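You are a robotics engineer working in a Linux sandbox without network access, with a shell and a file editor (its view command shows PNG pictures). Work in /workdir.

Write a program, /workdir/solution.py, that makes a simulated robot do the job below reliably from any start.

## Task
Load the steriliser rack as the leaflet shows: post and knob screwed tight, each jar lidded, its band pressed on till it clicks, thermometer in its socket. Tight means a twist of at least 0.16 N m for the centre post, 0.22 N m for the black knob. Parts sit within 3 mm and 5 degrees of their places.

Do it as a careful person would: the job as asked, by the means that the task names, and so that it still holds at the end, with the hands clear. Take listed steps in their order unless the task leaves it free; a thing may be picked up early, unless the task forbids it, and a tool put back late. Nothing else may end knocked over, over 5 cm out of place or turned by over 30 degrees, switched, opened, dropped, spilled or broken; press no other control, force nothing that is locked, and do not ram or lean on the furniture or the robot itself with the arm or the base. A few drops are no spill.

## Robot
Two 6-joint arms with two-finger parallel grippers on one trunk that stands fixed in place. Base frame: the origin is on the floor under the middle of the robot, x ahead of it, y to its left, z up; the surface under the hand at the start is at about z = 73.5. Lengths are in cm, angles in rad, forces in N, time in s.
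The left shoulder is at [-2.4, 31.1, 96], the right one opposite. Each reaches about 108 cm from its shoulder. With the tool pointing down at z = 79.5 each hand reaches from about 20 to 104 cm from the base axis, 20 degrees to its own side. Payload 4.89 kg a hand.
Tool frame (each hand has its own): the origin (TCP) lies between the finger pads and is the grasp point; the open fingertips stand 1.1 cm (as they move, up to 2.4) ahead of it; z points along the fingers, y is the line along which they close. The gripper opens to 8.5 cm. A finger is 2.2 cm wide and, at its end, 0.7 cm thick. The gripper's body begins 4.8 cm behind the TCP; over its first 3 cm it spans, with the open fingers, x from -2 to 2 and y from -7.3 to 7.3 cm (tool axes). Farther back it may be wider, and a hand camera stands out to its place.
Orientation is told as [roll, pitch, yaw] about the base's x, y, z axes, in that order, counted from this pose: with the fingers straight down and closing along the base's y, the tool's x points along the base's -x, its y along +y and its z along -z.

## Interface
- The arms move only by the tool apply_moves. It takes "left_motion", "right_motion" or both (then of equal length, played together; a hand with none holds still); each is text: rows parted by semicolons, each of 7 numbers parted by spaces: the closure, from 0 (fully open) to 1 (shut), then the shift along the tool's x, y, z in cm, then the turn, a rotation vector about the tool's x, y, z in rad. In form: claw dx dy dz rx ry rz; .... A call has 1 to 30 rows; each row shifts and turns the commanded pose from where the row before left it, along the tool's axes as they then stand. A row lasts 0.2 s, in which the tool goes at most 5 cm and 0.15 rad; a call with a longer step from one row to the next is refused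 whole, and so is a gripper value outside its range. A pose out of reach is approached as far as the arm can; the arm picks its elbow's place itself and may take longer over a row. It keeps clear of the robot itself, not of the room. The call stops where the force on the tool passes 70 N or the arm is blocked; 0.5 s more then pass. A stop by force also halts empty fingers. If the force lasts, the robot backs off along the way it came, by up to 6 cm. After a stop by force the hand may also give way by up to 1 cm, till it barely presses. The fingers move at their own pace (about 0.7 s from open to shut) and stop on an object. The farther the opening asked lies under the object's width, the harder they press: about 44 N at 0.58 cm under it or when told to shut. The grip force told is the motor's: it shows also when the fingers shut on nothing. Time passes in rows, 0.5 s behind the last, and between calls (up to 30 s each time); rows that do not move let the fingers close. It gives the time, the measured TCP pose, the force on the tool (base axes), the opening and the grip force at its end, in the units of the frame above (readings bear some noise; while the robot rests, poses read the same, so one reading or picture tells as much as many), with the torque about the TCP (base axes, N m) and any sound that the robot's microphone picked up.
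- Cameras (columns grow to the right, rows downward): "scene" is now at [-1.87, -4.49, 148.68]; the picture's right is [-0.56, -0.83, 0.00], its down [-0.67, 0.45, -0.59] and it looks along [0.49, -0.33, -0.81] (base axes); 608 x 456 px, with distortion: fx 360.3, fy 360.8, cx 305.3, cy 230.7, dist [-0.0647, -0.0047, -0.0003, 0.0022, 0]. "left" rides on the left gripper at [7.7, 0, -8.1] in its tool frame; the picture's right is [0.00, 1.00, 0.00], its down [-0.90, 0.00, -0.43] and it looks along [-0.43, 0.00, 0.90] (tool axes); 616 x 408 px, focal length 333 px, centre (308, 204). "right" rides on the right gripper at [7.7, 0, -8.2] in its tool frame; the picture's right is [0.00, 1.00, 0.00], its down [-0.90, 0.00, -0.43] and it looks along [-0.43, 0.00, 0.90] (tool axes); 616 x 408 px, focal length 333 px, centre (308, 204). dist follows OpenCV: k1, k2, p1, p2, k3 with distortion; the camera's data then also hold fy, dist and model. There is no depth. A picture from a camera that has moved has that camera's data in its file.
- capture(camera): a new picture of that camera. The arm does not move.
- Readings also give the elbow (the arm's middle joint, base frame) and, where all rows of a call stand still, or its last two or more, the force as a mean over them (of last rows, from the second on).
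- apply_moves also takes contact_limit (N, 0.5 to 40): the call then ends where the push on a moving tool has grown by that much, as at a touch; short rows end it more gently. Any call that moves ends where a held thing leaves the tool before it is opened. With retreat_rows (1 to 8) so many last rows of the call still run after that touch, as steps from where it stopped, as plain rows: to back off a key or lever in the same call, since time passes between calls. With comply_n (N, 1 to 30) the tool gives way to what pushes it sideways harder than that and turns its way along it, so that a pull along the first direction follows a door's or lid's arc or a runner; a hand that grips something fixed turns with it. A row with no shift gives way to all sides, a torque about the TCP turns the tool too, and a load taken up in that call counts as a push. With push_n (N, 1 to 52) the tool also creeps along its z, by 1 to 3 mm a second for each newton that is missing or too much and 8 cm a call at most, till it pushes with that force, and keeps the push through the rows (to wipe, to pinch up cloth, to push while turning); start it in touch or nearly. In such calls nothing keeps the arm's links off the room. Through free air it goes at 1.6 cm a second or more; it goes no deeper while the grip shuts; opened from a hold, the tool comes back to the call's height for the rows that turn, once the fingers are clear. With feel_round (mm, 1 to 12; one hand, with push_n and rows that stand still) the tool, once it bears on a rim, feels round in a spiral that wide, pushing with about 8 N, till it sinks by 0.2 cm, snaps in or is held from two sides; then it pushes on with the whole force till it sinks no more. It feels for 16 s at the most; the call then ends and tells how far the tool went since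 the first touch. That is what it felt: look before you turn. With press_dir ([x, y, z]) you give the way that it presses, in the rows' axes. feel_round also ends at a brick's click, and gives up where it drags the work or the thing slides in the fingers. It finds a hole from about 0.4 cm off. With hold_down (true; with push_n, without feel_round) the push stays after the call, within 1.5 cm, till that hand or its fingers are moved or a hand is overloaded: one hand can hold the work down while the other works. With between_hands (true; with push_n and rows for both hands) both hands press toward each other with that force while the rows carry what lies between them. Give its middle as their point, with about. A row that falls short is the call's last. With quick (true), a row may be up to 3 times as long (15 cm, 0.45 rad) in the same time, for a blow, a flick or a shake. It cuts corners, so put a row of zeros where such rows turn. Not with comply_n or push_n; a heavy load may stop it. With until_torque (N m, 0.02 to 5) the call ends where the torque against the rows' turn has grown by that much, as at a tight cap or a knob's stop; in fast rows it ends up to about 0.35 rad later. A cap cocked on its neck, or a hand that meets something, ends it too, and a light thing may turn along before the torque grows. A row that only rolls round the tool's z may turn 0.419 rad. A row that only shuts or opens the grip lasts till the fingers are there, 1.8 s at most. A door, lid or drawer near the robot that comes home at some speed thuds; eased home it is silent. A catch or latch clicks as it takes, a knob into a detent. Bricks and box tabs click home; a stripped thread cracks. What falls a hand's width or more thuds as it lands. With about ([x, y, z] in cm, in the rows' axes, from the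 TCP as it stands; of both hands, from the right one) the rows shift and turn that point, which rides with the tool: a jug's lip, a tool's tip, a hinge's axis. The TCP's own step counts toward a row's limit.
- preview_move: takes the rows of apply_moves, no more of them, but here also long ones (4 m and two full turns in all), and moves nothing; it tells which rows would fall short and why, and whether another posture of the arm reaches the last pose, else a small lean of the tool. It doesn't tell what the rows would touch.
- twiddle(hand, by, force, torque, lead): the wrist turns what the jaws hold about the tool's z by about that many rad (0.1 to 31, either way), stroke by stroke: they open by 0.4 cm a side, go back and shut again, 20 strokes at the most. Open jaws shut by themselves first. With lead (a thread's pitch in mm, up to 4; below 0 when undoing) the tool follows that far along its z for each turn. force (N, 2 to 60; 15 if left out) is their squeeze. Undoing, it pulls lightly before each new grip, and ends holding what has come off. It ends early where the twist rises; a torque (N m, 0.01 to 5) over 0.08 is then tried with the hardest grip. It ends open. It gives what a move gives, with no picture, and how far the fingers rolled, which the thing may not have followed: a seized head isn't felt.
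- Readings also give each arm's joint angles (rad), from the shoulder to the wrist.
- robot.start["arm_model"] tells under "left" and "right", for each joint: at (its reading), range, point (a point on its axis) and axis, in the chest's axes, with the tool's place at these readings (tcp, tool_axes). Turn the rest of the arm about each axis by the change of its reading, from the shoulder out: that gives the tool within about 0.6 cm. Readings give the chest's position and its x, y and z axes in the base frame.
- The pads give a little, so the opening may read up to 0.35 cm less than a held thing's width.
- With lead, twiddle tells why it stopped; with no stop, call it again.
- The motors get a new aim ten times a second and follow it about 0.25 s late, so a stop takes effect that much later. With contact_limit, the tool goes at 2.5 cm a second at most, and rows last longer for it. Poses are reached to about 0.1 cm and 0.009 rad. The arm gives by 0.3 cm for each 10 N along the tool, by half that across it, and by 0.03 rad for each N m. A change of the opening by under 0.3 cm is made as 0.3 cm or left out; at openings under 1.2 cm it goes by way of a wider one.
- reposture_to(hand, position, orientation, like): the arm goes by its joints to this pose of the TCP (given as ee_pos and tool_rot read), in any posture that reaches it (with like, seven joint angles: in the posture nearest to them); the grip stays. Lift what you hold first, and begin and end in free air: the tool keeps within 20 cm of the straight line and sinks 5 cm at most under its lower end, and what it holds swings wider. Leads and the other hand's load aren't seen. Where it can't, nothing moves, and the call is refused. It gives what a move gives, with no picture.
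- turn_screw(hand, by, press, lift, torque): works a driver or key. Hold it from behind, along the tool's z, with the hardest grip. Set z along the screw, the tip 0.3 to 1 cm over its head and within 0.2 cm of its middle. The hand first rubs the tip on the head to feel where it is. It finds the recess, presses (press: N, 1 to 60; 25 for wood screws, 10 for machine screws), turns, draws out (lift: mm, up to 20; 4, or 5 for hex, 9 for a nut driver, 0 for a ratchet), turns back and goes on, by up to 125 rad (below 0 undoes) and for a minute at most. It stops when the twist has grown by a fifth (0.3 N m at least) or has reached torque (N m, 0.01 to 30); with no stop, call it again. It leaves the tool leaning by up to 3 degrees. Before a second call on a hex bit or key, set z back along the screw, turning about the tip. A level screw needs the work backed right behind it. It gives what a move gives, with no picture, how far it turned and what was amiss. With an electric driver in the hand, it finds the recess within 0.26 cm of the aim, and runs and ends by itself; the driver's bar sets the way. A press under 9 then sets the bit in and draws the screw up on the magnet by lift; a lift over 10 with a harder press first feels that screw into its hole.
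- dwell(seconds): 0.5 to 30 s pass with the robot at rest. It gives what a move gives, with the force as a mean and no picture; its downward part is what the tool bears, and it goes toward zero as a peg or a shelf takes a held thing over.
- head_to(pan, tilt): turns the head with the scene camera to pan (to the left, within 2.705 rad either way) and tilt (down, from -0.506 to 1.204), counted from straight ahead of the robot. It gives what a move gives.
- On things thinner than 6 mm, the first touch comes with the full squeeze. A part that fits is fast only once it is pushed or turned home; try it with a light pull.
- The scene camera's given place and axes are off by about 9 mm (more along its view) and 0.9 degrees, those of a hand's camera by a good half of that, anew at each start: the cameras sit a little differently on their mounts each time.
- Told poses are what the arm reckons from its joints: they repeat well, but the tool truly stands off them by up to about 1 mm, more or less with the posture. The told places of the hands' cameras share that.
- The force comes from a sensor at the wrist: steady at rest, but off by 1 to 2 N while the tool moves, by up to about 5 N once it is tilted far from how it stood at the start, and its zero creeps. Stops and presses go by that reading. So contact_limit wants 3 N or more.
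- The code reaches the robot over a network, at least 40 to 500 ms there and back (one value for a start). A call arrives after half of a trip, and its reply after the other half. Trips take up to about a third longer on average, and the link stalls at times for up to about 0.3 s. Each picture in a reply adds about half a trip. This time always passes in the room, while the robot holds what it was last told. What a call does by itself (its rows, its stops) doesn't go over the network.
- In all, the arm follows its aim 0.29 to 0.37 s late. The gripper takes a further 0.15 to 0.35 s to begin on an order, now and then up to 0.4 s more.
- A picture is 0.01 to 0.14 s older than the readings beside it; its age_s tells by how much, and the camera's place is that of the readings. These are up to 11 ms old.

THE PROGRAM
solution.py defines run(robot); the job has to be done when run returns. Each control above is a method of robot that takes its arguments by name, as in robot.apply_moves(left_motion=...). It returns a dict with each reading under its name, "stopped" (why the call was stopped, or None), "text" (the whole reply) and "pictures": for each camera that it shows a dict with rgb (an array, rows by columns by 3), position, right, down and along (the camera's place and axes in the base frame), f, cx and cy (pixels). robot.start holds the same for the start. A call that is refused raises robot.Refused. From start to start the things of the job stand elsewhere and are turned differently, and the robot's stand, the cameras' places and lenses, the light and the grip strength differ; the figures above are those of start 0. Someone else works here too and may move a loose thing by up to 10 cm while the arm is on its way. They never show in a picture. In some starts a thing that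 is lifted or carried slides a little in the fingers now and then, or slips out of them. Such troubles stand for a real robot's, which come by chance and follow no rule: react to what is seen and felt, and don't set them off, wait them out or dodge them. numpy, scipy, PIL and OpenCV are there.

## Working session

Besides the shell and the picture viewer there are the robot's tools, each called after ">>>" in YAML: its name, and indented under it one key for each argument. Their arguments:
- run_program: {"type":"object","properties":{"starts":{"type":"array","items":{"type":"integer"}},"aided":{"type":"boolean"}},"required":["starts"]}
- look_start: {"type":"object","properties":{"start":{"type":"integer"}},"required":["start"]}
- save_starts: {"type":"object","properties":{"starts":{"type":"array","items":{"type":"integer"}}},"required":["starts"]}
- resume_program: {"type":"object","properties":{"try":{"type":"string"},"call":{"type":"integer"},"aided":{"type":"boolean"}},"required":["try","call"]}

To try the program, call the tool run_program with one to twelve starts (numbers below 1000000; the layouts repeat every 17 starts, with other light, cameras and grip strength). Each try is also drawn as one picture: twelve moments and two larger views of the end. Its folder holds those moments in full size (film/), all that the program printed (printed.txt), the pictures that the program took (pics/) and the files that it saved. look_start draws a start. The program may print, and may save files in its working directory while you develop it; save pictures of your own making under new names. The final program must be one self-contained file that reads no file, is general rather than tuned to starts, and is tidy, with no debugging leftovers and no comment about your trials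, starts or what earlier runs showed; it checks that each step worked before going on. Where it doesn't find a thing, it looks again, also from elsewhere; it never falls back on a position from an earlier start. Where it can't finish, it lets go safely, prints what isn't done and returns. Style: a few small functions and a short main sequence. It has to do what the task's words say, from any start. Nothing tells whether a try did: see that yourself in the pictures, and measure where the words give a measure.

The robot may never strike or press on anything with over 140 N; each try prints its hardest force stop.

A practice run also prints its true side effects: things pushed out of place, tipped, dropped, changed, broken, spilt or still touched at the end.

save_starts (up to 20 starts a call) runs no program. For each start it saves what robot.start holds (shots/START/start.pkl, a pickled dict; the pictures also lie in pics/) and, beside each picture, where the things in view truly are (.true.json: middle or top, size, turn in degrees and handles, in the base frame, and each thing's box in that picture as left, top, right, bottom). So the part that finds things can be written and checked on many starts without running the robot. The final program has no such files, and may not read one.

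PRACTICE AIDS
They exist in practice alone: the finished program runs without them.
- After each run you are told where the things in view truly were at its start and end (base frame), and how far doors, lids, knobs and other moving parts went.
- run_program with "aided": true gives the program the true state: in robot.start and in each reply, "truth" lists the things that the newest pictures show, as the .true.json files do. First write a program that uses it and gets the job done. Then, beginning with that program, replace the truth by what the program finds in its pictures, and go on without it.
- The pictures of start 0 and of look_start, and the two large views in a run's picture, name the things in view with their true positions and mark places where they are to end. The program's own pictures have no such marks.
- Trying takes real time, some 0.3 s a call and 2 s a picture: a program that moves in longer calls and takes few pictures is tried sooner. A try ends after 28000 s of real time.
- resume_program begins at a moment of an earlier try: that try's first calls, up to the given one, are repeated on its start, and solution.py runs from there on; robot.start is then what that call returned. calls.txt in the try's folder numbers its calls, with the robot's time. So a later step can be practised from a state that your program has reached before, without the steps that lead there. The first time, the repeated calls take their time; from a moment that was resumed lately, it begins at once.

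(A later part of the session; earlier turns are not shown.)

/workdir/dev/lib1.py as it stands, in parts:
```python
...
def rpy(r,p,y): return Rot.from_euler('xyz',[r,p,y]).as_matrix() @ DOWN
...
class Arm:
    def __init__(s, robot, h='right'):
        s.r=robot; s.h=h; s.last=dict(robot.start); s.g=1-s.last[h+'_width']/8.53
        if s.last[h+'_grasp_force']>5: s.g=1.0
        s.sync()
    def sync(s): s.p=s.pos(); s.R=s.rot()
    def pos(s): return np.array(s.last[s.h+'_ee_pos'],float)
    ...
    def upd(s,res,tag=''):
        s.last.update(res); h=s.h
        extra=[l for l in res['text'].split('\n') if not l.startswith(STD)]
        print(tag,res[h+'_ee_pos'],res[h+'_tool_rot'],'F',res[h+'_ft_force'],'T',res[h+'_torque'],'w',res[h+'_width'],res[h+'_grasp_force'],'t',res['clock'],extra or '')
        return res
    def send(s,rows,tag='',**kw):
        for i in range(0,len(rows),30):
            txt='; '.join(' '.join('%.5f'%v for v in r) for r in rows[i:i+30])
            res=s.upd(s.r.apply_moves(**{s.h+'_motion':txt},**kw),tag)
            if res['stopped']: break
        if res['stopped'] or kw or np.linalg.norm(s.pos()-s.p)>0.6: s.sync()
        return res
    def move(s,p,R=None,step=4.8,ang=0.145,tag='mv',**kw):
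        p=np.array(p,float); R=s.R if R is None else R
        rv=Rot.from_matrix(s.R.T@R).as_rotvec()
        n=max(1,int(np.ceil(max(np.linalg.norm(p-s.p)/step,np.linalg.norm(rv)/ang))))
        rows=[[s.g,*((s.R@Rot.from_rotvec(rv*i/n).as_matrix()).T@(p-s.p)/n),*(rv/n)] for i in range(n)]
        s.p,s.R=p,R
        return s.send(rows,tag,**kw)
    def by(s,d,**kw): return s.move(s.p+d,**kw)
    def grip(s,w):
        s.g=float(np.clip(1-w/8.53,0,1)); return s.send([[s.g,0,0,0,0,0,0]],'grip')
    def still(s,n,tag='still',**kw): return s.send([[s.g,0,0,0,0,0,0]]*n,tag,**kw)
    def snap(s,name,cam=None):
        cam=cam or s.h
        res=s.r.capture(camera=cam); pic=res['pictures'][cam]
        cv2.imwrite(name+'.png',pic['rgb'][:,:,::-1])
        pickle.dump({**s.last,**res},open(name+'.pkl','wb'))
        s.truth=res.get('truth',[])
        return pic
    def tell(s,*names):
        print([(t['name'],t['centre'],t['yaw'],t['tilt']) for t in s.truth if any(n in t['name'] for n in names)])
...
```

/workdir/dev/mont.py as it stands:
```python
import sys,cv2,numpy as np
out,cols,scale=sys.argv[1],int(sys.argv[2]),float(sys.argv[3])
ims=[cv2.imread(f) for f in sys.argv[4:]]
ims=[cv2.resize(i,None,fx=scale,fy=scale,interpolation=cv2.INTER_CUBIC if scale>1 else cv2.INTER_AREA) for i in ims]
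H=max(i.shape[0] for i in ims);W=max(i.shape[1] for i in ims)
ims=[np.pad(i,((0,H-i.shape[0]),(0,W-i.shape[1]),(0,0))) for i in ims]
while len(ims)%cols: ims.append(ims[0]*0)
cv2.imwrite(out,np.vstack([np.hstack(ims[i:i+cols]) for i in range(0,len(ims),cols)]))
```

>>> run_program:
  starts: [0]
  aided: true

```text
start 0: the program ran to its end; ended at 161 s after 33 calls; force stops 0; side effects: none; picture: runs/009_start0/film.png
truly, at the start (base frame, cm): steriliser rack middle [54.6, -42.6, 76.3], turned -89.0 degrees; jar of cherries middle [46.4, -18.6, 77.2], turned -171.0 degrees; jar of cherries middle [53.2, 9.3, 77.2], turned -92.0 degrees; jar of cherries middle [39.6, 1.1, 77.2], turned 177.0 degrees; jar of cherries middle [31.0, -7.3, 77.2], turned -101.0 degrees; jar of cherries middle [57.4, -23.2, 77.2], turned -19.0 degrees; glass lid middle [46.0, -73.7, 75.0], turned 56.0 degrees; glass lid middle [37.3, -52.8, 75.0], turned 122.0 degrees; glass lid middle [56.0, -58.2, 75.0], turned 55.0 degrees; glass lid middle [34.9, -75.8, 75.0], turned 149.0 degrees; glass lid middle [49.6, -85.8, 75.0], turned 4.0 degrees; blue hold-down star middle [60.7, -7.5, 74.8], turned 95.0 degrees; dial thermometer middle [36.5, -63.8, 74.6], turned -97.0 degrees; centre post middle [62.2, -65.8, 80.9], turned -90.0 degrees; brass band middle [31.6, -35.2, 74.3], turned -106.0 degrees; brass band middle [54.5, -70.7, 74.3], turned -101.0 degrees
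truly, at the end (base frame, cm): steriliser rack middle [54.6, -42.6, 76.3], turned -89.0 degrees; jar of cherries middle [46.4, -18.6, 77.2], turned -171.0 degrees; jar of cherries middle [39.6, 1.1, 77.2], turned 177.0 degrees; jar of cherries middle [31.0, -7.3, 77.2], turned -101.0 degrees; jar of cherries middle [57.4, -23.2, 77.2], turned -19.0 degrees; glass lid middle [46.0, -73.7, 75.0], turned 56.0 degrees; glass lid middle [37.3, -52.8, 75.0], turned 122.0 degrees; glass lid middle [56.0, -58.2, 75.0], turned 55.0 degrees; glass lid middle [34.9, -75.8, 75.0], turned 149.0 degrees; glass lid middle [49.6, -85.8, 75.0], turned 4.0 degrees; blue hold-down star middle [60.7, -7.5, 74.8], turned 95.0 degrees; dial thermometer middle [36.5, -63.8, 74.6], turned -97.0 degrees; centre post middle [54.6, -42.6, 80.9], turned -125.0 degrees; brass band middle [31.6, -35.2, 74.3], turned -106.0 degrees; brass band middle [54.5, -70.7, 74.3], turned -101.0 degrees; brass band middle [33.0, -94.9, 74.3], turned -156.0 degrees
43.3 t 19.3 
still [62.03, -65.66, 85.29] [0.0, -0.002, 0.602] F [0.0, 0.7, -1.8] T [-0.09, 0.01, 0.0] w 2.61 44.5 t 20.8 
[('centre post', [62.1, -65.6, 83.9], -90.0, 1)]
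mv [62.0, -65.65, 90.26] [0.0, -0.002, 0.602] F [-0.1, 0.4, -1.7] T [-0.05, 0.01, 0.0] w 2.61 43.6 t 22.5 
mv [54.47, -42.38, 89.92] [-0.006, 0.0, -0.003] F [0.0, 0.3, -2.0] T [-0.04, 0.0, 0.0] w 2.61 43.4 t 24.7 
mv [54.45, -42.36, 84.45] [-0.006, 0.0, -0.002] F [0.0, 0.4, -1.1] T [-0.05, -0.01, 0.01] w 2.61 44.0 t 26.0 
still [54.45, -42.36, 84.46] [-0.006, 0.0, -0.002] F [0.1, 0.0, -1.2] T [0.0, 0.01, 0.0] w 2.61 43.9 t 27.5 
[('steriliser rack', [54.6, -42.6, 76.3], -89.0, 0), ('centre post', [54.6, -42.4, 83.0], -125.0, 2)]
mv [54.48, -42.58, 82.81] [-0.002, -0.002, -0.002] F [3.2, -1.8, -3.0] T [0.13, -0.01, 0.01] w 2.61 44.0 t 31.0 ["stopped in row 10 (right hand): the force on the tool changed by as much as was asked; the commanded pose now lies on the row's line, as far along as the tool got"]
still [54.48, -42.57, 82.81] [-0.003, 0.0, -0.004] F [0.5, -3.6, -2.2] T [-0.11, -0.13, 0.02] w 2.61 44.0 t 32.5 
[('steriliser rack', [54.6, -42.6, 76.4], -89.0, 0), ('centre post', [54.6, -42.6, 81.4], -125.0, 0)]
still [54.47, -42.62, 82.79] [0.003, -0.002, -0.019] F [-0.5, -0.4, 0.7] T [0.08, -0.01, 0.01] w 2.61 43.4 t 38.9 ['the right tool went since the first touch: [-0.01, -0.05, -0.01]', 'stopped in row 5 (right hand): it sank and bears again, or is held from two sides; the commanded pose is now the measured one']
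[('steriliser rack', [54.6, -42.6, 76.3], -89.0, 0), ('centre post', [54.6, -42.6, 81.4], -127.0, 0)]
tw [54.56, -42.61, 82.55] [-0.005, -0.014, -2.979] F [0.1, 0.8, 0.3] T [-0.11, 0.01, 0.0] w 3.89 0.1 t 107.8 ['fingers rolled: 18.675', 'strokes: 7']
[('steriliser rack', [54.6, -42.6, 76.3], -89.0, 0), ('centre post', [54.6, -42.6, 81.0], -118.0, 0)]
tw [54.6, -42.64, 82.44] [-0.016, -0.005, -1.911] F [0.1, 0.4, -0.1] T [-0.06, 0.01, 0.01] w 3.83 0.1 t 147.1 ['fingers rolled: 5.306', 'strokes: 4', 'stopped: the twist at the wrist rose to the torque asked for']
[('steriliser rack', [54.6, -42.6, 76.3], -89.0, 0), ('centre post', [54.6, -42.6, 80.9], -122.0, 0)]
tw [54.59, -42.65, 82.45] [-0.01, -0.007, -1.927] F [-0.6, 0.6, -0.4] T [-0.07, -0.08, 0.01] w 3.83 0.0 t 160.4 ['fingers rolled: 0.0', 'strokes: 2', 'stopped: the twist at the wrist rose to the torque asked for']
[('steriliser rack', [54.6, -42.6, 76.3], -89.0, 0), ('centre post', [54.6, -42.6, 80.9], -125.0, 0)]
```

```bash
cd /workdir && cd $(ls -d runs/* | tail -1) && cut -c1-500 printed.txt | head -24; python3 ../../dev/mont.py ../../tmp/a.png 3 0.8 p0.png p3.png p4.png l4.png l6.png l7.png
```

```text
mv [41.71, -17.48, 103.71] [0.002, -0.749, -1.103] F [1.9, 0.3, 0.6] T [0.01, 0.24, -0.16] w 8.53 0.0 t 2.8 
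mv [41.81, -17.55, 93.72] [-0.002, -0.749, -1.101] F [0.9, 0.2, 0.2] T [0.0, 0.11, -0.06] w 8.53 0.2 t 4.3 
mv [62.09, -65.57, 96.01] [0.001, 0.002, 0.6] F [0.2, 0.3, 0.6] T [-0.04, 0.0, 0.0] w 8.53 0.0 t 6.8 
grip [62.05, -65.68, 95.98] [0.0, -0.002, 0.602] F [-1.1, 0.0, 0.1] T [0.01, -0.15, 0.01] w 5.05 0.1 t 8.2 
mv [62.04, -65.66, 88.03] [0.0, -0.002, 0.602] F [0.1, 0.4, 0.5] T [-0.05, 0.02, -0.01] w 5.05 0.0 t 9.9 
mv [62.03, -65.67, 82.31] [0.0, -0.002, 0.602] F [-0.1, 0.8, 0.1] T [-0.12, -0.02, 0.01] w 5.05 0.1 t 13.1 
grip [62.04, -65.68, 82.35] [0.0, -0.002, 0.602] F [0.1, 0.5, 0.8] T [-0.14, -0.04, 0.01] w 2.61 44.2 t 15.4 
still [62.04, -65.68, 82.35] [0.0, -0.002, 0.602] F [0.3, 0.3, 1.1] T [-0.1, -0.01, 0.01] w 2.61 44.1 t 16.8 
mv [62.04, -65.66, 85.31] [0.0, -0.002, 0.602] F [0.6, 0.9, -2.0] T [-0.12, 0.08, -0.01] w 2.61 43.3 t 19.3 
still [62.03, -65.66, 85.29] [0.0, -0.002, 0.602] F [0.0, 0.7, -1.8] T [-0.09, 0.01, 0.0] w 2.61 44.5 t 20.8 
[('centre post', [62.1, -65.6, 83.9], -90.0, 1)]
mv [62.0, -65.65, 90.26] [0.0, -0.002, 0.602] F [-0.1, 0.4, -1.7] T [-0.05, 0.01, 0.0] w 2.61 43.6 t 22.5 
mv [54.47, -42.38, 89.92] [-0.006, 0.0, -0.003] F [0.0, 0.3, -2.0] T [-0.04, 0.0, 0.0] w 2.61 43.4 t 24.7 
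mv [54.45, -42.36, 84.45] [-0.006, 0.0, -0.002] F [0.0, 0.4, -1.1] T [-0.05, -0.01, 0.01] w 2.61 44.0 t 26.0 
still [54.45, -42.36, 84.46] [-0.006, 0.0, -0.002] F [0.1, 0.0, -1.2] T [0.0, 0.01, 0.0] w 2.61 43.9 t 27.5 
[('steriliser rack', [54.6, -42.6, 76.3], -89.0, 0), ('centre post', [54.6, -42.4, 83.0], -125.0, 2)]
mv [54.48, -42.58, 82.81] [-0.002, -0.002, -0.002] F [3.2, -1.8, -3.0] T [0.13, -0.01, 0.01] w 2.61 44.0 t 31.0 ["stopped in row 10 (right hand): the force on the tool changed by as much as was asked; the commanded pose now lies on the row's line, as far along as the tool got"]
still [54.48, -42.57, 82.81] [-0.003, 0.0, -0.004] F [0.5, -3.6, -2.2] T [-0.11, -0.13, 0.02] w 2.61 44.0 t 32.5 
[('steriliser rack', [54.6, -42.6, 76.4], -89.0, 0), ('centre post', [54.6, -42.6, 81.4], -125.0, 0)]
still [54.47, -42.62, 82.79] [0.003, -0.002, -0.019] F [-0.5, -0.4, 0.7] T [0.08, -0.01, 0.01] w 2.61 43.4 t 38.9 ['the right tool went since the first touch: [-0.01, -0.05, -0.01]', 'stopped in row 5 (right hand): it sank and bears again, or is held from two sides; the commanded pose is now the measured one']
[('steriliser rack', [54.6, -42.6, 76.3], -89.0, 0), ('centre post', [54.6, -42.6, 81.4], -127.0, 0)]
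tw [54.56, -42.61, 82.55] [-0.005, -0.014, -2.979] F [0.1, 0.8, 0.3] T [-0.11, 0.01, 0.0] w 3.89 0.1 t 107.8 ['fingers rolled: 18.675', 'strokes: 7']
[('steriliser rack', [54.6, -42.6, 76.3], -89.0, 0), ('centre post', [54.6, -42.6, 81.0], -118.0, 0)]
tw [54.6, -42.64, 82.44] [-0.016, -0.005, -1.911] F [0.1, 0.4, -0.1] T [-0.06, 0.01, 0.01] w 3.83 0.1 t 147.1 ['fingers rolled: 5.306', 'strokes: 4', 'stopped: the twist at the wrist rose to the torque asked for']
```

View /workdir/tmp/a.png

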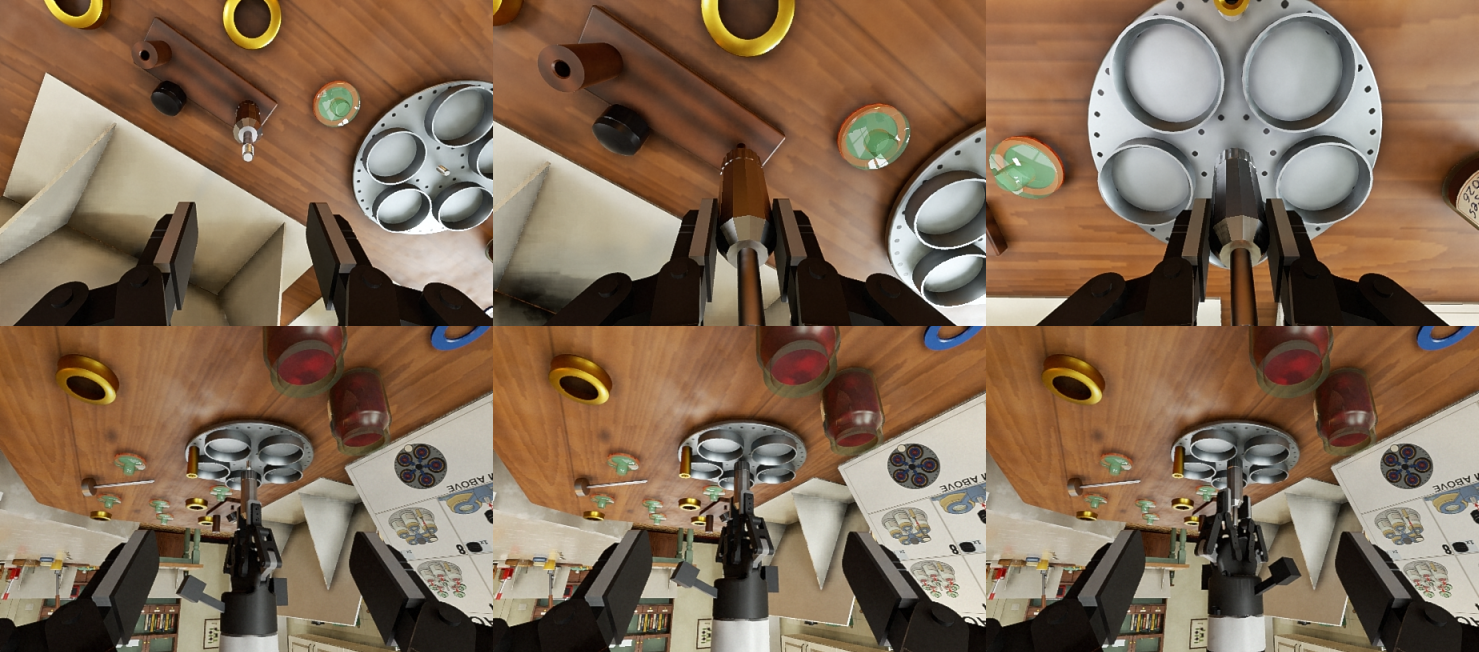

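```bash
cd /workdir
sed -i 's/s.r=robot; s.h=h; s.last=dict(robot.start);/s.r=robot; s.h=h; s.last=dict(robot.dwell(seconds=0.5));/' dev/lib1.py
cat dev/lib1.py > solution.py; cat >> solution.py <<'E'
def run(robot):
    a=Arm(robot); l=Arm(robot,'left')
    a.by([0,0,10]); a.move([52,-40,97],rpy(0,0,-1.0)); 
    for w in (8.53,6,2.6):
        a.grip(w); a.snap('side%d'%w,'left')
    a.move(a.p,rpy(0,0,0.55)); a.snap('side_b','left')
    l.move([30,30,112],rpy(0,0,0))
    o=np.array([-.12,.12]); rack=np.array([54.45,-42.52])
    ang=[0.0122+k*2*np.pi/5 for k in range(5)]
    pk=[rack+6.75*np.array([np.cos(t),np.sin(t)]) for t in ang]
    yaw=[(t+np.pi/2)%np.pi-np.pi/2 for t in ang]
    yaw=[y-np.pi if y>1.2 else y for y in yaw]
    jars=[[57.4,-23.2],[46.4,-18.6],[39.6,1.1],[31,-7.3],[53.2,9.3]]
    for k,j in enumerate(jars):
        j=j+o
        a.move([*j,96],rpy(0,0,0.3)); a.grip(7.6); a.move([*j,73.5+5.6]); a.grip(0); a.by([0,0,3]); a.still(3)
        if k==0: a.snap('jar_held')
        a.by([0,0,14]); a.move([*pk[k],96],rpy(0,0,yaw[k])); a.move([*pk[k],83]); 
        if k==1: a.snap('jar_over')
        a.by([0,0,-3.3],step=0.3,contact_limit=8); a.grip(6.8); a.move([*pk[k],96])
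    a.snap('jars'); a.tell('jar','rack')
E
```

```text
(no output)
```

>>> resume_program:
  try: "runs/009_start0"
  call: 33
  aided: true

```text
start 0: the program ran to its end; ended at 295 s after 76 calls; force stops 1, the hardest at 155 N; side effects: none; picture: runs/010_start0/film.png
truly, at the start (base frame, cm): steriliser rack middle [54.6, -42.6, 76.3], turned -89.0 degrees; jar of cherries middle [46.4, -18.6, 77.2], turned -171.0 degrees; jar of cherries middle [53.2, 9.3, 77.2], turned -92.0 degrees; jar of cherries middle [39.6, 1.1, 77.2], turned 177.0 degrees; jar of cherries middle [31.0, -7.3, 77.2], turned -101.0 degrees; jar of cherries middle [57.4, -23.2, 77.2], turned -19.0 degrees; glass lid middle [46.0, -73.7, 75.0], turned 56.0 degrees; glass lid middle [37.3, -52.8, 75.0], turned 122.0 degrees; glass lid middle [56.0, -58.2, 75.0], turned 55.0 degrees; glass lid middle [34.9, -75.8, 75.0], turned 149.0 degrees; glass lid middle [49.6, -85.8, 75.0], turned 4.0 degrees; blue hold-down star middle [60.7, -7.5, 74.8], turned 95.0 degrees; dial thermometer middle [36.5, -63.8, 74.6], turned -97.0 degrees; centre post middle [62.2, -65.8, 80.9], turned -90.0 degrees; brass band middle [31.6, -35.2, 74.3], turned -106.0 degrees; brass band middle [54.5, -70.7, 74.3], turned -101.0 degrees
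truly, at the end (base frame, cm): steriliser rack middle [54.6, -42.6, 76.3], turned -89.0 degrees; jar of cherries middle [56.6, -36.3, 78.4], turned 65.0 degrees; jar of cherries middle [56.7, -48.8, 78.4], turned -176.0 degrees; jar of cherries middle [49.2, -38.9, 78.4], turned 127.0 degrees; jar of cherries middle [49.3, -46.5, 78.4], turned -82.0 degrees; jar of cherries middle [67.0, -24.9, 77.2], turned -21.0 degrees; glass lid middle [46.0, -73.7, 75.0], turned 56.0 degrees; glass lid middle [37.3, -52.8, 75.0], turned 122.0 degrees; glass lid middle [56.0, -58.2, 75.0], turned 55.0 degrees; glass lid middle [34.9, -75.8, 75.0], turned 149.0 degrees; glass lid middle [49.6, -85.8, 75.0], turned 4.0 degrees; blue hold-down star middle [60.7, -7.5, 74.8], turned 95.0 degrees; dial thermometer middle [36.5, -63.8, 74.6], turned -97.0 degrees; centre post middle [54.6, -42.6, 80.9], turned -125.0 degrees; brass band middle [31.6, -35.2, 74.3], turned -106.0 degrees; brass band middle [54.5, -70.7, 74.3], turned -101.0 degrees
ies on the row's line, as far along as the tool got"]
grip [48.92, -46.46, 80.59] [0.011, -0.002, 0.646] F [0.4, 0.4, 0.3] T [-0.04, 0.06, -0.02] w 6.76 0.0 t 269.4 
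mv [49.11, -46.53, 96.04] [0.009, -0.004, 0.646] F [0.2, 0.4, -0.1] T [-0.04, 0.03, -0.03] w 6.76 0.1 t 271.1 
mv [52.98, 9.47, 96.24] [0.007, 0.008, 0.304] F [-0.5, 0.1, 0.1] T [0.0, -0.08, -0.01] w 6.76 0.0 t 275.3 
grip [52.9, 9.53, 96.23] [0.007, 0.008, 0.304] F [-0.9, 0.1, -0.3] T [-0.01, -0.13, -0.02] w 7.57 0.2 t 277.7 
mv [52.72, 9.61, 79.32] [0.007, 0.008, 0.304] F [0.7, 0.3, 0.5] T [-0.04, 0.1, -0.01] w 7.57 0.1 t 279.4 
grip [52.73, 9.58, 79.36] [0.007, 0.008, 0.304] F [0.2, 0.5, 0.8] T [-0.01, 0.09, -0.01] w 5.8 43.6 t 281.7 
mv [52.74, 9.57, 82.52] [0.007, 0.007, 0.304] F [0.4, 0.1, -0.4] T [-0.01, 0.05, -0.01] w 5.8 0.1 t 282.8 
still [52.73, 9.6, 82.38] [0.007, 0.007, 0.304] F [0.9, 1.1, 0.0] T [-0.06, 0.13, -0.01] w 4.67 39.5 t 283.4 ['stopped in row 1 (right hand): the held thing left the tool; the commanded pose is now the measured one']
mv [52.69, 9.59, 96.41] [0.005, 0.009, 0.304] F [0.1, -0.1, -3.1] T [0.03, 0.04, -0.01] w 4.67 43.8 t 284.9 
mv [56.65, -48.97, 96.05] [0.004, -0.002, -1.244] F [0.3, 0.4, -1.7] T [-0.04, 0.06, -0.01] w 4.67 44.3 t 288.4 
mv [56.74, -48.98, 84.67] [0.0, -0.002, -1.247] F [0.3, 0.4, -0.1] T [0.03, 0.14, -0.01] w 4.64 44.5 t 290.0 ['stops so far: 1, the hardest at 155 N', 'stopped in row 3 (right hand): the force on the tool passed its limit at 155 N (the readings are from after the stop); the commanded pose is now the measured one']
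mv [56.77, -48.99, 84.67] [0.0, 0.0, -1.247] F [0.1, 0.0, -1.8] T [0.05, 0.04, -0.01] w 4.64 43.6 t 291.3 ['stops so far: 1, the hardest at 155 N', "stopped in row 3 (right hand): the force on the tool changed by as much as was asked; the commanded pose now lies on the row's line, as far along as the tool got"]
grip [56.71, -48.94, 84.67] [0.0, 0.0, -1.247] F [0.4, 0.0, -0.4] T [0.01, 0.07, -0.02] w 6.79 0.1 t 292.8 ['stops so far: 1, the hardest at 155 N']
mv [56.58, -48.89, 96.03] [0.002, -0.002, -1.247] F [0.2, 0.4, -0.6] T [-0.04, 0.02, -0.01] w 6.79 0.1 t 294.3 ['stops so far: 1, the hardest at 155 N']
[('steriliser rack', [54.6, -42.6, 76.3], -89.0, 0), ('jar of cherries', [56.6, -36.3, 78.4], 65.0, 0), ('jar of cherries', [56.7, -48.8, 78.4], -176.0, 0), ('jar of cherries', [49.2, -38.9, 78.4], 127.0, 0), ('jar of cherries', [49.3, -46.5, 78.4], -82.0, 0), ('jar of cherries', [67.0, -24.9, 77.2], -21.0, 0)]
```

```bash
cd /workdir && cd $(ls -d runs/* | tail -1) && pwd; grep -n -E "stopped|^grip|^still" printed.txt | cut -c1-170 | head -30; python3 ../../dev/mont.py ../../tmp/a.png 3 1 side8.png side2.png side_b.png jar_held.png jar_over.png jars.png
```

```text
/workdir/runs/010_start0
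3:grip [51.97, -40.0, 97.01] [-0.002, -0.002, -0.997] F [-0.1, 0.3, -0.5] T [-0.04, -0.02, -0.01] w 8.53 0.1 t 169.2 
4:grip [51.97, -39.99, 97.01] [-0.002, -0.002, -0.997] F [0.0, 0.1, -0.6] T [0.0, -0.01, -0.02] w 6.03 0.0 t 171.0 
5:grip [51.97, -40.0, 97.01] [-0.002, -0.002, -0.997] F [-0.2, 0.5, -0.6] T [-0.06, -0.03, -0.02] w 2.64 0.1 t 173.1 
9:grip [57.23, -23.04, 95.97] [0.0, 0.0, 0.304] F [0.9, 0.5, -0.8] T [-0.07, 0.13, 0.0] w 7.57 0.1 t 183.6 
11:grip [57.29, -23.03, 79.16] [0.0, -0.002, 0.304] F [0.4, 0.1, -0.4] T [-0.01, 0.05, -0.01] w 0.0 31.2 t 187.4 
13:still [57.29, -23.05, 82.14] [0.0, -0.002, 0.304] F [0.0, 0.0, -0.5] T [0.0, 0.01, -0.01] w 0.0 31.6 t 189.9 
18:grip [61.15, -42.42, 79.75] [0.0, 0.0, 0.014] F [-0.3, 0.1, -0.2] T [0.0, -0.04, -0.01] w 6.76 0.1 t 200.4 
21:grip [46.35, -18.44, 96.02] [0.0, 0.002, 0.297] F [0.4, -0.1, -0.7] T [0.01, 0.05, -0.01] w 7.57 0.1 t 205.4 
23:grip [46.34, -18.41, 79.19] [-0.001, 0.003, 0.297] F [-0.3, 0.2, 1.0] T [0.0, -0.04, 0.0] w 5.71 43.2 t 209.4 
25:still [46.32, -18.44, 82.15] [-0.001, 0.002, 0.297] F [0.0, 0.1, -2.7] T [0.0, 0.01, -0.02] w 5.71 43.0 t 212.0 
29:mv [56.55, -36.2, 80.41] [0.0, -0.003, -1.875] F [1.2, -3.6, -1.8] T [-0.11, 0.01, -0.01] w 5.71 43.2 t 222.3 ["stopped in row 11 (right hand): the force on the tool c
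30:grip [56.52, -36.06, 80.4] [0.0, -0.003, -1.875] F [0.7, -0.1, -0.5] T [0.02, 0.11, -0.01] w 6.76 0.0 t 223.8 
33:grip [39.36, 1.34, 96.15] [0.002, -0.002, 0.297] F [0.4, 0.3, 0.9] T [-0.03, 0.05, 0.0] w 7.57 0.0 t 231.1 
35:grip [39.35, 1.39, 79.29] [0.004, -0.002, 0.298] F [-0.2, -0.1, 0.7] T [0.02, 0.0, -0.01] w 5.8 43.8 t 235.1 
37:still [39.38, 1.38, 82.29] [0.004, 0.0, 0.298] F [-0.1, 0.2, -2.7] T [-0.02, 0.0, -0.01] w 5.8 43.4 t 237.6 
41:mv [48.99, -38.54, 81.67] [0.0, -0.004, -0.616] F [0.7, -0.2, -1.3] T [-0.1, -0.12, -0.02] w 5.8 43.2 t 245.6 ["stopped in row 7 (right hand): the force on the tool ch
42:grip [48.89, -38.48, 81.68] [0.0, 0.005, -0.616] F [0.5, 0.4, 0.2] T [-0.05, 0.08, -0.01] w 6.79 0.0 t 247.0 
45:grip [30.81, -7.2, 96.28] [0.005, 0.001, 0.297] F [0.9, 0.4, -0.7] T [-0.04, 0.13, -0.02] w 7.6 0.0 t 252.7 
47:grip [30.72, -7.09, 79.41] [0.005, 0.001, 0.298] F [0.2, 1.0, 0.8] T [-0.17, 0.01, 0.01] w 5.77 43.2 t 256.7 
49:still [30.72, -7.11, 82.4] [0.005, 0.002, 0.297] F [0.4, 0.0, -2.8] T [0.01, 0.05, -0.03] w 5.77 42.8 t 259.2 
53:mv [49.04, -46.56, 80.6] [-0.003, -0.007, 0.637] F [3.0, -1.8, -2.1] T [0.0, 0.0, -0.02] w 5.77 43.4 t 267.9 ["stopped in row 10 (right hand): the force on the tool ch
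54:grip [48.92, -46.46, 80.59] [0.011, -0.002, 0.646] F [0.4, 0.4, 0.3] T [-0.04, 0.06, -0.02] w 6.76 0.0 t 269.4 
57:grip [52.9, 9.53, 96.23] [0.007, 0.008, 0.304] F [-0.9, 0.1, -0.3] T [-0.01, -0.13, -0.02] w 7.57 0.2 t 277.7 
59:grip [52.73, 9.58, 79.36] [0.007, 0.008, 0.304] F [0.2, 0.5, 0.8] T [-0.01, 0.09, -0.01] w 5.8 43.6 t 281.7 
61:still [52.73, 9.6, 82.38] [0.007, 0.007, 0.304] F [0.9, 1.1, 0.0] T [-0.06, 0.13, -0.01] w 4.67 39.5 t 283.4 ['stopped in row 1 (right hand): the held thing left the t
64:mv [56.74, -48.98, 84.67] [0.0, -0.002, -1.247] F [0.3, 0.4, -0.1] T [0.03, 0.14, -0.01] w 4.64 44.5 t 290.0 ['stops so far: 1, the hardest at 155 N', 'stopped in row 
65:mv [56.77, -48.99, 84.67] [0.0, 0.0, -1.247] F [0.1, 0.0, -1.8] T [0.05, 0.04, -0.01] w 4.64 43.6 t 291.3 ['stops so far: 1, the hardest at 155 N', "stopped in row 3 (
66:grip [56.71, -48.94, 84.67] [0.0, 0.0, -1.247] F [0.4, 0.0, -0.4] T [0.01, 0.07, -0.02] w 6.79 0.1 t 292.8 ['stops so far: 1, the hardest at 155 N']
```

View /workdir/tmp/a.png

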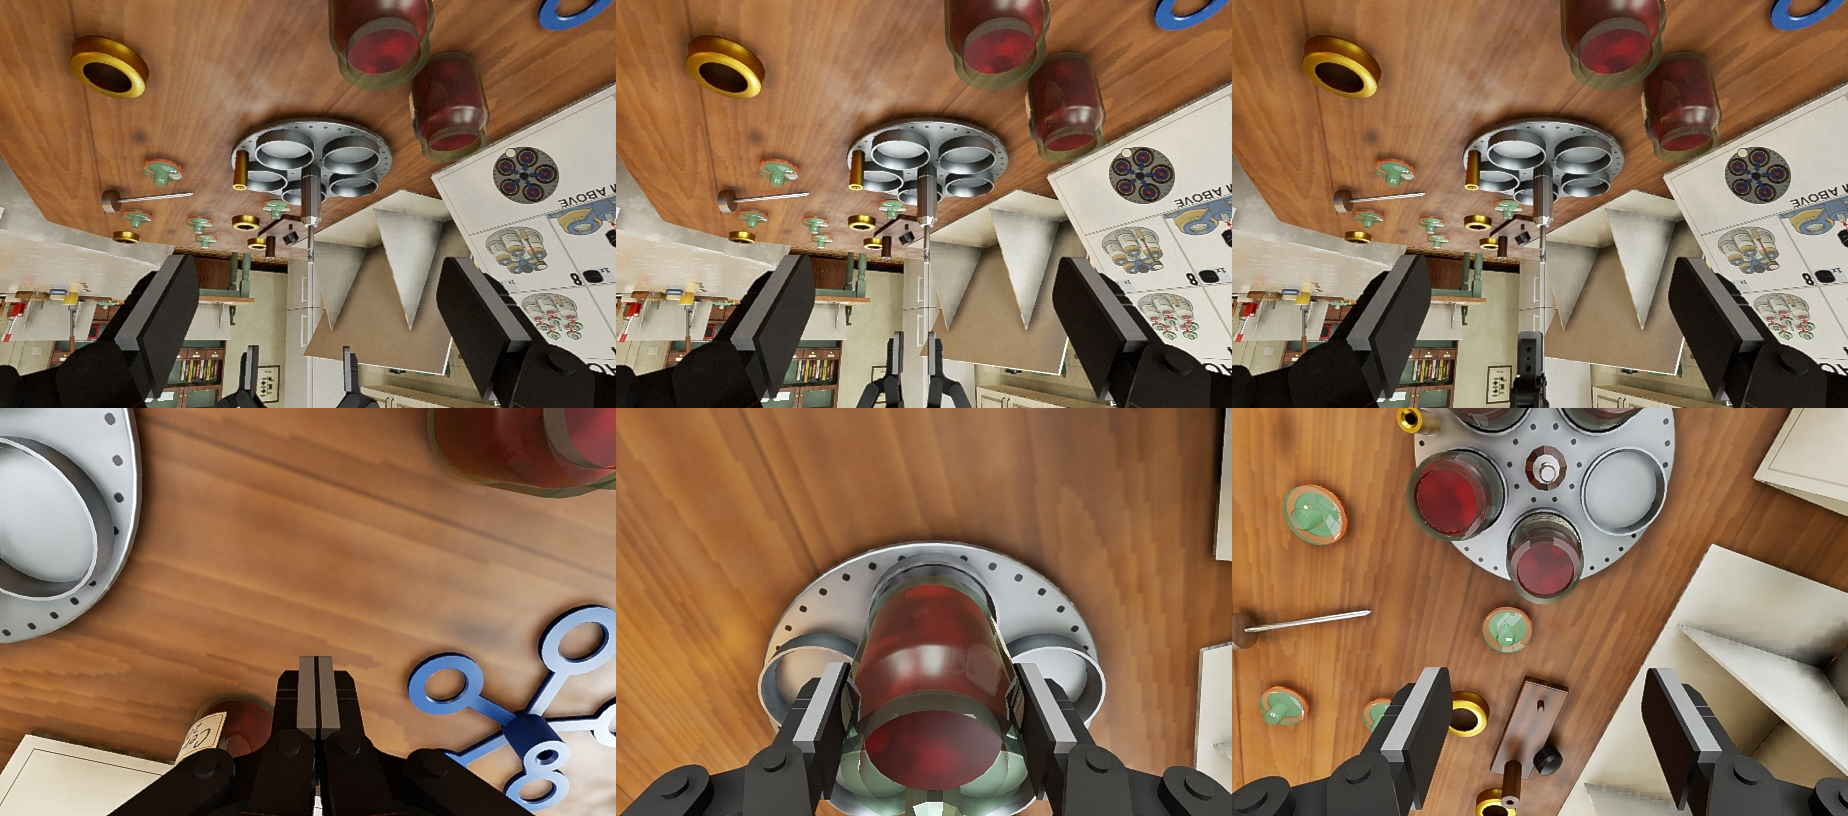

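```bash
cd /workdir
python3 - <<'E'
s=open('/workdir/dev/lib1.py').read()
s=s.replace("        if res['stopped'] or kw or np.linalg.norm(s.pos()-s.p)>0.6: s.sync()\n","        s.sync()\n")
s=s.replace("    def by(s,d","""    def exact(s,p,R):
        for i in range(4):
            s.move(p,R,tag='')
            if np.linalg.norm(s.p-p)<0.07 and np.linalg.norm(Rot.from_matrix(s.R.T@R).as_rotvec())<0.005: break
        print('exact',i,np.round(s.p-p,2))
    def find(s,name,xy):
        s.truth=s.last['truth']
        c=[t for t in s.truth if name in t['name']]
        return min(c,key=lambda t:np.linalg.norm(np.array(t['centre'][:2])-xy))
    def by(s,d""")
s=s.replace("        print(tag,res[h","        if tag or extra: print(tag,res[h").replace("extra or '')","[e[:110] for e in extra if 'stops so far' not in e] or '')").replace("tag='mv'","tag=''").replace("s.truth=res.get('truth',[])","s.truth=s.last['truth']=res.get('truth',[])")
open('/workdir/dev/lib1.py','w').write(s)
E
cat dev/lib1.py > solution.py; cat >> solution.py <<'E'
def run(robot):
    a=Arm(robot)
    o=np.array([-.12,.12]); rack=np.array([54.45,-42.5])
    ang=[0.0122+k*2*np.pi/5 for k in range(5)]
    pk=[rack+6.7*np.array([np.cos(t),np.sin(t)]) for t in ang]
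    yaw=[(t+np.pi/2)%np.pi-np.pi/2 for t in ang]
    yaw=[y-np.pi if y>1.2 else y for y in yaw]
    def pick(name,xy,h,w,y=0.0,pitch=0):
        R=rpy(0,pitch,y)
        a.move([a.p[0],a.p[1],97]); a.move([*xy,97],R); a.snap('look'); j=a.find(name,xy)['centre'][:2]+o
        a.grip(w); a.move([*j,97],R); a.exact([*j,73.5+h+5],R); a.by([0,0,-5],contact_limit=8); a.grip(0); a.by([0,0,2]); a.still(3); a.snap('held_'+name); a.move([*j,93],R)
    pick('jar',[67,-24.9],5.6,7.6)
    a.move([*pk[0],93],rpy(0,0,0)); a.exact([*pk[0],83],rpy(0,0,0)); a.by([0,0,-3.3],step=0.3,contact_limit=10,tag='jar'); a.grip(6.8)
    for k,xy in enumerate([[46,-73.7],[37.3,-52.8],[56,-58.2],[34.9,-75.8],[49.6,-85.8]]):
        pick('lid',xy,4.0,4)
        R=rpy(0,0,yaw[k]); a.move([*pk[k],93],R); a.exact([*pk[k],87.2],R)
        if k==1: a.snap('lid_over')
        a.by([0,0,-2.5],step=0.2,contact_limit=5,tag='lid'); a.grip(3.5); a.by([0,0,6]); a.snap('lid%d'%k)
    a.tell('lid','jar')
    for k,xy in enumerate([[54.5,-70.7],[33,-94.9],[62.4,-85.5]]):
        pick('band',xy,2.2,7.4)
        R=rpy(0,0,yaw[k]); a.move([*pk[k],93],R); a.exact([*pk[k],86],R)
        if k==1: a.snap('band_over')
        a.by([0,0,-4],step=0.2,contact_limit=6,tag='band')
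        for f in (10,20,30,40):
            a.still(6,'push%d'%f,push_n=f)
        a.grip(7); a.by([0,0,8]); a.snap('band%d'%k); a.tell('band')
E
```

```text
(no output)
```

>>> resume_program:
  try: "runs/010_start0"
  call: 76
  aided: true

```text
start 0: the program ran to its end; ended at 572 s after 216 calls; force stops 0; side effects: none; picture: runs/011_start0/film.png
truly, at the start (base frame, cm): steriliser rack middle [54.6, -42.6, 76.3], turned -89.0 degrees; jar of cherries middle [46.4, -18.6, 77.2], turned -171.0 degrees; jar of cherries middle [53.2, 9.3, 77.2], turned -92.0 degrees; jar of cherries middle [39.6, 1.1, 77.2], turned 177.0 degrees; jar of cherries middle [31.0, -7.3, 77.2], turned -101.0 degrees; jar of cherries middle [57.4, -23.2, 77.2], turned -19.0 degrees; glass lid middle [46.0, -73.7, 75.0], turned 56.0 degrees; glass lid middle [37.3, -52.8, 75.0], turned 122.0 degrees; glass lid middle [56.0, -58.2, 75.0], turned 55.0 degrees; glass lid middle [34.9, -75.8, 75.0], turned 149.0 degrees; glass lid middle [49.6, -85.8, 75.0], turned 4.0 degrees; blue hold-down star middle [60.7, -7.5, 74.8], turned 95.0 degrees; dial thermometer middle [36.5, -63.8, 74.6], turned -97.0 degrees; centre post middle [62.2, -65.8, 80.9], turned -90.0 degrees; brass band middle [31.6, -35.2, 74.3], turned -106.0 degrees; brass band middle [54.5, -70.7, 74.3], turned -101.0 degrees
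truly, at the end (base frame, cm): steriliser rack middle [54.6, -42.6, 76.3], turned -89.0 degrees; jar of cherries middle [56.6, -36.4, 78.4], turned 63.0 degrees; jar of cherries middle [53.2, 9.3, 77.2], turned -92.0 degrees; jar of cherries middle [64.8, -31.2, 76.3], turned 171.0 degrees; jar of cherries middle [31.0, -7.3, 77.2], turned -101.0 degrees; jar of cherries middle [49.3, -38.7, 81.5], turned -62.0 degrees; glass lid middle [49.3, -38.7, 86.1], turned 20.0 degrees; glass lid middle [56.6, -36.4, 83.0], turned 17.0 degrees; glass lid middle [49.3, -38.8, 76.2], turned 15.0 degrees; glass lid middle [49.1, -47.0, 76.2], turned -167.0 degrees; glass lid middle [56.4, -49.3, 76.2], turned -70.0 degrees; blue hold-down star middle [60.7, -7.5, 74.8], turned 95.0 degrees; dial thermometer middle [36.5, -63.8, 74.6], turned -97.0 degrees; centre post middle [54.6, -42.6, 80.9], turned -125.0 degrees; brass band middle [31.6, -35.2, 74.3], turned -106.0 degrees; brass band middle [49.3, -38.7, 85.5], turned -143.0 degrees
[-0.005, -0.002, -1.873] F [0.1, 0.5, 0.9] T [-0.04, -0.03, 0.0] w 5.71 43.4 t 514.5 ['stopped in row 14 (right hand): the force on the tool changed by as much as was asked; the commanded pose now ']
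push10 [56.49, -36.18, 83.9] [-0.005, 0.0, -1.873] F [-0.7, 1.1, 9.9] T [0.05, 0.0, 0.0] w 5.71 44.1 t 516.5 
push20 [56.54, -36.14, 83.8] [0.004, -0.002, -1.873] F [-1.0, 1.4, 18.6] T [-0.02, 0.02, -0.01] w 5.71 43.2 t 518.6 
push30 [56.51, -36.13, 83.14] [0.002, -0.004, -1.876] F [-3.7, 1.2, 28.3] T [-0.01, 0.08, -0.08] w 5.6 38.9 t 520.7 ['heard: snap']
push40 [56.54, -36.16, 82.12] [-0.002, -0.002, -1.875] F [-4.7, 1.6, 31.3] T [0.06, 0.31, -0.04] w 5.57 37.6 t 522.8 
grip [56.64, -36.19, 82.13] [-0.002, -0.002, -1.875] F [-0.2, -0.4, -0.3] T [0.08, -0.04, 0.0] w 6.96 0.1 t 525.2 
[('brass band', [31.6, -35.2, 74.3], -106.0, 0), ('brass band', [61.3, -42.5, 82.4], -107.0, 0), ('brass band', [56.6, -36.4, 82.4], 104.0, 0)]
grip [62.35, -85.51, 97.08] [-0.003, -0.004, -0.005] F [-0.4, 0.3, -0.8] T [-0.03, -0.06, -0.01] w 7.45 0.2 t 533.5 
exact 3 [ 0.04 -0.07 -0.01]
 [61.24, -42.47, 79.68] [-0.002, 0.0, 0.002] F [-0.2, 0.3, 0.3] T [0.01, -0.03, 0.0] w 7.45 0.0 t 543.2 ['stopped in row 1 (right hand): the force on the tool changed by as much as was asked; the commanded pose now l']
grip [61.26, -42.47, 79.69] [0.002, 0.007, 0.002] F [-0.3, 0.4, -0.6] T [-0.08, -0.09, 0.01] w 6.12 42.6 t 545.5 
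still [61.19, -42.43, 81.7] [0.002, 0.007, 0.002] F [-0.5, -0.9, -3.1] T [0.14, -0.06, -0.01] w 6.12 42.5 t 548.1 
exact 2 [-0.01  0.05  0.  ]
band [49.02, -38.61, 82.82] [0.0, 0.003, -0.613] F [-0.1, -0.3, -2.7] T [0.06, -0.04, 0.01] w 6.12 41.4 t 559.9 ['stopped in row 19 (right hand): the force on the tool changed by as much as was asked; the commanded pose now ']
push10 [49.06, -38.61, 82.81] [-0.002, 0.005, -0.613] F [-2.5, -0.4, 7.3] T [0.14, 0.03, 0.02] w 6.12 40.9 t 562.0 
push20 [49.07, -38.57, 82.8] [-0.002, -0.002, -0.612] F [-3.5, -0.5, 17.9] T [0.08, 0.13, 0.02] w 6.12 41.2 t 564.0 
push30 [49.1, -38.59, 82.79] [0.0, -0.002, -0.612] F [-2.8, 1.2, 27.4] T [0.16, 0.13, 0.01] w 6.12 40.8 t 566.1 
push40 [49.18, -38.63, 82.81] [0.0, 0.0, -0.612] F [-4.8, 1.9, 38.0] T [0.17, 0.31, 0.0] w 6.12 41.2 t 568.2 
grip [49.26, -38.68, 82.85] [-0.002, -0.002, -0.612] F [-0.6, -0.3, -0.4] T [0.04, -0.08, 0.01] w 7.08 0.0 t 570.4 
[('brass band', [31.6, -35.2, 74.3], -106.0, 0), ('brass band', [49.3, -38.7, 85.5], -143.0, 0), ('brass band', [56.6, -36.4, 82.4], 104.0, 0)]
```

```bash
cd /workdir && cd $(ls -d runs/* | tail -1) && pwd; grep -E "^(jar|lid|band|push|\[|exact| \[)" printed.txt | grep -v "^ \[.*[0-9] $" | cut -c1-420 | head -48
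```

```text
/workdir/runs/011_start0
exact 3 [-0.07 -0.03 -0.01]
 [66.86, -24.84, 80.46] [-0.007, -0.002, 0.002] F [0.2, 1.2, 2.6] T [-0.13, 0.07, -0.02] w 7.63 0.4 t 250.2 ['stopped in row 2 (right hand): the force on the tool changed by as much as was asked; the commanded pose now l']
exact 3 [0.03 0.01 0.04]
jar [61.15, -42.4, 82.84] [0.003, -0.002, -0.004] F [-0.8, -0.7, 0.7] T [0.1, -0.17, 0.0] w 4.84 42.4 t 265.6 ['stopped in row 4 (right hand): the force on the tool changed by as much as was asked; the commanded pose now l']
exact 1 [-0.04  0.01 -0.03]
exact 3 [ 0.01 -0.02  0.  ]
lid [61.12, -42.4, 85.49] [-0.002, 0.003, 0.014] F [0.2, 0.3, 0.8] T [0.0, 0.01, 0.01] w 1.77 44.0 t 297.9 ['stopped in row 12 (right hand): the force on the tool changed by as much as was asked; the commanded pose now ']
exact 3 [0.02 0.   0.1 ]
exact 3 [-0.04  0.04 -0.05]
lid [56.45, -36.08, 85.55] [-0.002, 0.005, -1.869] F [0.6, 0.0, 0.4] T [0.03, 0.06, -0.01] w 1.77 43.4 t 332.4 ['stopped in row 11 (right hand): the force on the tool changed by as much as was asked; the commanded pose now ']
exact 3 [-0.01  0.08 -0.04]
exact 3 [-0.04  0.05 -0.01]
lid [48.97, -38.6, 84.79] [0.005, 0.005, -0.611] F [0.1, 0.4, -0.5] T [-0.05, 0.01, -0.01] w 1.77 44.2 t 367.5 
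exact 1 [ 0.02 -0.   -0.06]
exact 3 [0.01 0.   0.03]
lid [49.1, -46.53, 84.78] [-0.003, 0.002, 0.637] F [0.2, 0.2, -0.8] T [0.0, 0.03, -0.01] w 1.77 43.6 t 401.6 
exact 0 [-0.01 -0.04 -0.03]
exact 0 [ 0.03 -0.02 -0.01]
lid [56.6, -48.85, 84.72] [-0.003, -0.002, -1.246] F [-0.8, 0.0, -1.0] T [0.02, -0.1, -0.01] w 1.77 44.2 t 431.9 
[('jar of cherries', [56.6, -36.2, 78.4], 64.0, 0), ('jar of cherries', [64.8, -31.2, 76.3], 171.0, 90), ('jar of cherries', [31.0, -7.3, 77.2], -101.0, 0), ('jar of cherries', [61.2, -42.5, 78.4], -26.0, 0), ('glass lid', [61.2, -42.4, 83.0], 56.0, 0), ('glass lid', [56.5, -36.2, 83.0], 16.0, 0), ('glass lid', [49.1, -38.7, 76.2], 16.0, 0), ('glass lid', [49.1, -47.0, 76.2], -167.0, 0), ('glass lid', [56.4, -49.3, 7
exact 1 [ 0.01 -0.02  0.03]
exact 3 [0.1  0.02 0.03]
band [61.22, -42.37, 83.98] [0.0, 0.005, 0.012] F [0.1, -0.1, 0.3] T [0.0, -0.03, 0.0] w 5.63 43.4 t 465.6 ['stopped in row 13 (right hand): the force on the tool changed by as much as was asked; the commanded pose now ']
push10 [61.27, -42.39, 83.96] [0.0, 0.003, 0.012] F [-2.5, -0.1, 9.3] T [0.03, -0.05, 0.0] w 5.63 43.5 t 467.6 
push20 [61.24, -42.4, 83.77] [-0.004, -0.002, 0.014] F [-2.5, -0.3, 20.6] T [-0.09, 0.06, 0.0] w 5.48 43.8 t 469.7 
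push30 [61.24, -42.44, 83.65] [0.0, 0.0, 0.014] F [-7.2, 0.3, 30.5] T [0.07, 0.09, 0.03] w 5.48 44.0 t 471.8 ['heard: snap']
push40 [61.4, -42.44, 82.31] [-0.002, -0.002, 0.014] F [-1.7, -1.0, 23.5] T [0.04, 0.03, -0.02] w 5.45 41.5 t 473.9 
[('brass band', [31.6, -35.2, 74.3], -106.0, 0), ('brass band', [61.3, -42.5, 82.4], -107.0, 0), ('brass band', [33.0, -94.9, 74.3], -156.0, 0)]
exact 3 [0.01 0.03 0.01]
exact 3 [ 0.03 -0.01  0.01]
band [56.45, -36.14, 83.92] [-0.005, -0.002, -1.873] F [0.1, 0.5, 0.9] T [-0.04, -0.03, 0.0] w 5.71 43.4 t 514.5 ['stopped in row 14 (right hand): the force on the tool changed by as much as was asked; the commanded pose now ']
push10 [56.49, -36.18, 83.9] [-0.005, 0.0, -1.873] F [-0.7, 1.1, 9.9] T [0.05, 0.0, 0.0] w 5.71 44.1 t 516.5 
push20 [56.54, -36.14, 83.8] [0.004, -0.002, -1.873] F [-1.0, 1.4, 18.6] T [-0.02, 0.02, -0.01] w 5.71 43.2 t 518.6 
push30 [56.51, -36.13, 83.14] [0.002, -0.004, -1.876] F [-3.7, 1.2, 28.3] T [-0.01, 0.08, -0.08] w 5.6 38.9 t 520.7 ['heard: snap']
push40 [56.54, -36.16, 82.12] [-0.002, -0.002, -1.875] F [-4.7, 1.6, 31.3] T [0.06, 0.31, -0.04] w 5.57 37.6 t 522.8 
[('brass band', [31.6, -35.2, 74.3], -106.0, 0), ('brass band', [61.3, -42.5, 82.4], -107.0, 0), ('brass band', [56.6, -36.4, 82.4], 104.0, 0)]
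exact 3 [ 0.04 -0.07 -0.01]
 [61.24, -42.47, 79.68] [-0.002, 0.0, 0.002] F [-0.2, 0.3, 0.3] T [0.01, -0.03, 0.0] w 7.45 0.0 t 543.2 ['stopped in row 1 (right hand): the force on the tool changed by as much as was asked; the commanded pose now l']
exact 2 [-0.01  0.05  0.  ]
band [49.02, -38.61, 82.82] [0.0, 0.003, -0.613] F [-0.1, -0.3, -2.7] T [0.06, -0.04, 0.01] w 6.12 41.4 t 559.9 ['stopped in row 19 (right hand): the force on the tool changed by as much as was asked; the commanded pose now ']
push10 [49.06, -38.61, 82.81] [-0.002, 0.005, -0.613] F [-2.5, -0.4, 7.3] T [0.14, 0.03, 0.02] w 6.12 40.9 t 562.0 
push20 [49.07, -38.57, 82.8] [-0.002, -0.002, -0.612] F [-3.5, -0.5, 17.9] T [0.08, 0.13, 0.02] w 6.12 41.2 t 564.0 
push30 [49.1, -38.59, 82.79] [0.0, -0.002, -0.612] F [-2.8, 1.2, 27.4] T [0.16, 0.13, 0.01] w 6.12 40.8 t 566.1 
push40 [49.18, -38.63, 82.81] [0.0, 0.0, -0.612] F [-4.8, 1.9, 38.0] T [0.17, 0.31, 0.0] w 6.12 41.2 t 568.2 
[('brass band', [31.6, -35.2, 74.3], -106.0, 0), ('brass band', [49.3, -38.7, 85.5], -143.0, 0), ('brass band', [56.6, -36.4, 82.4], 104.0, 0)]
```

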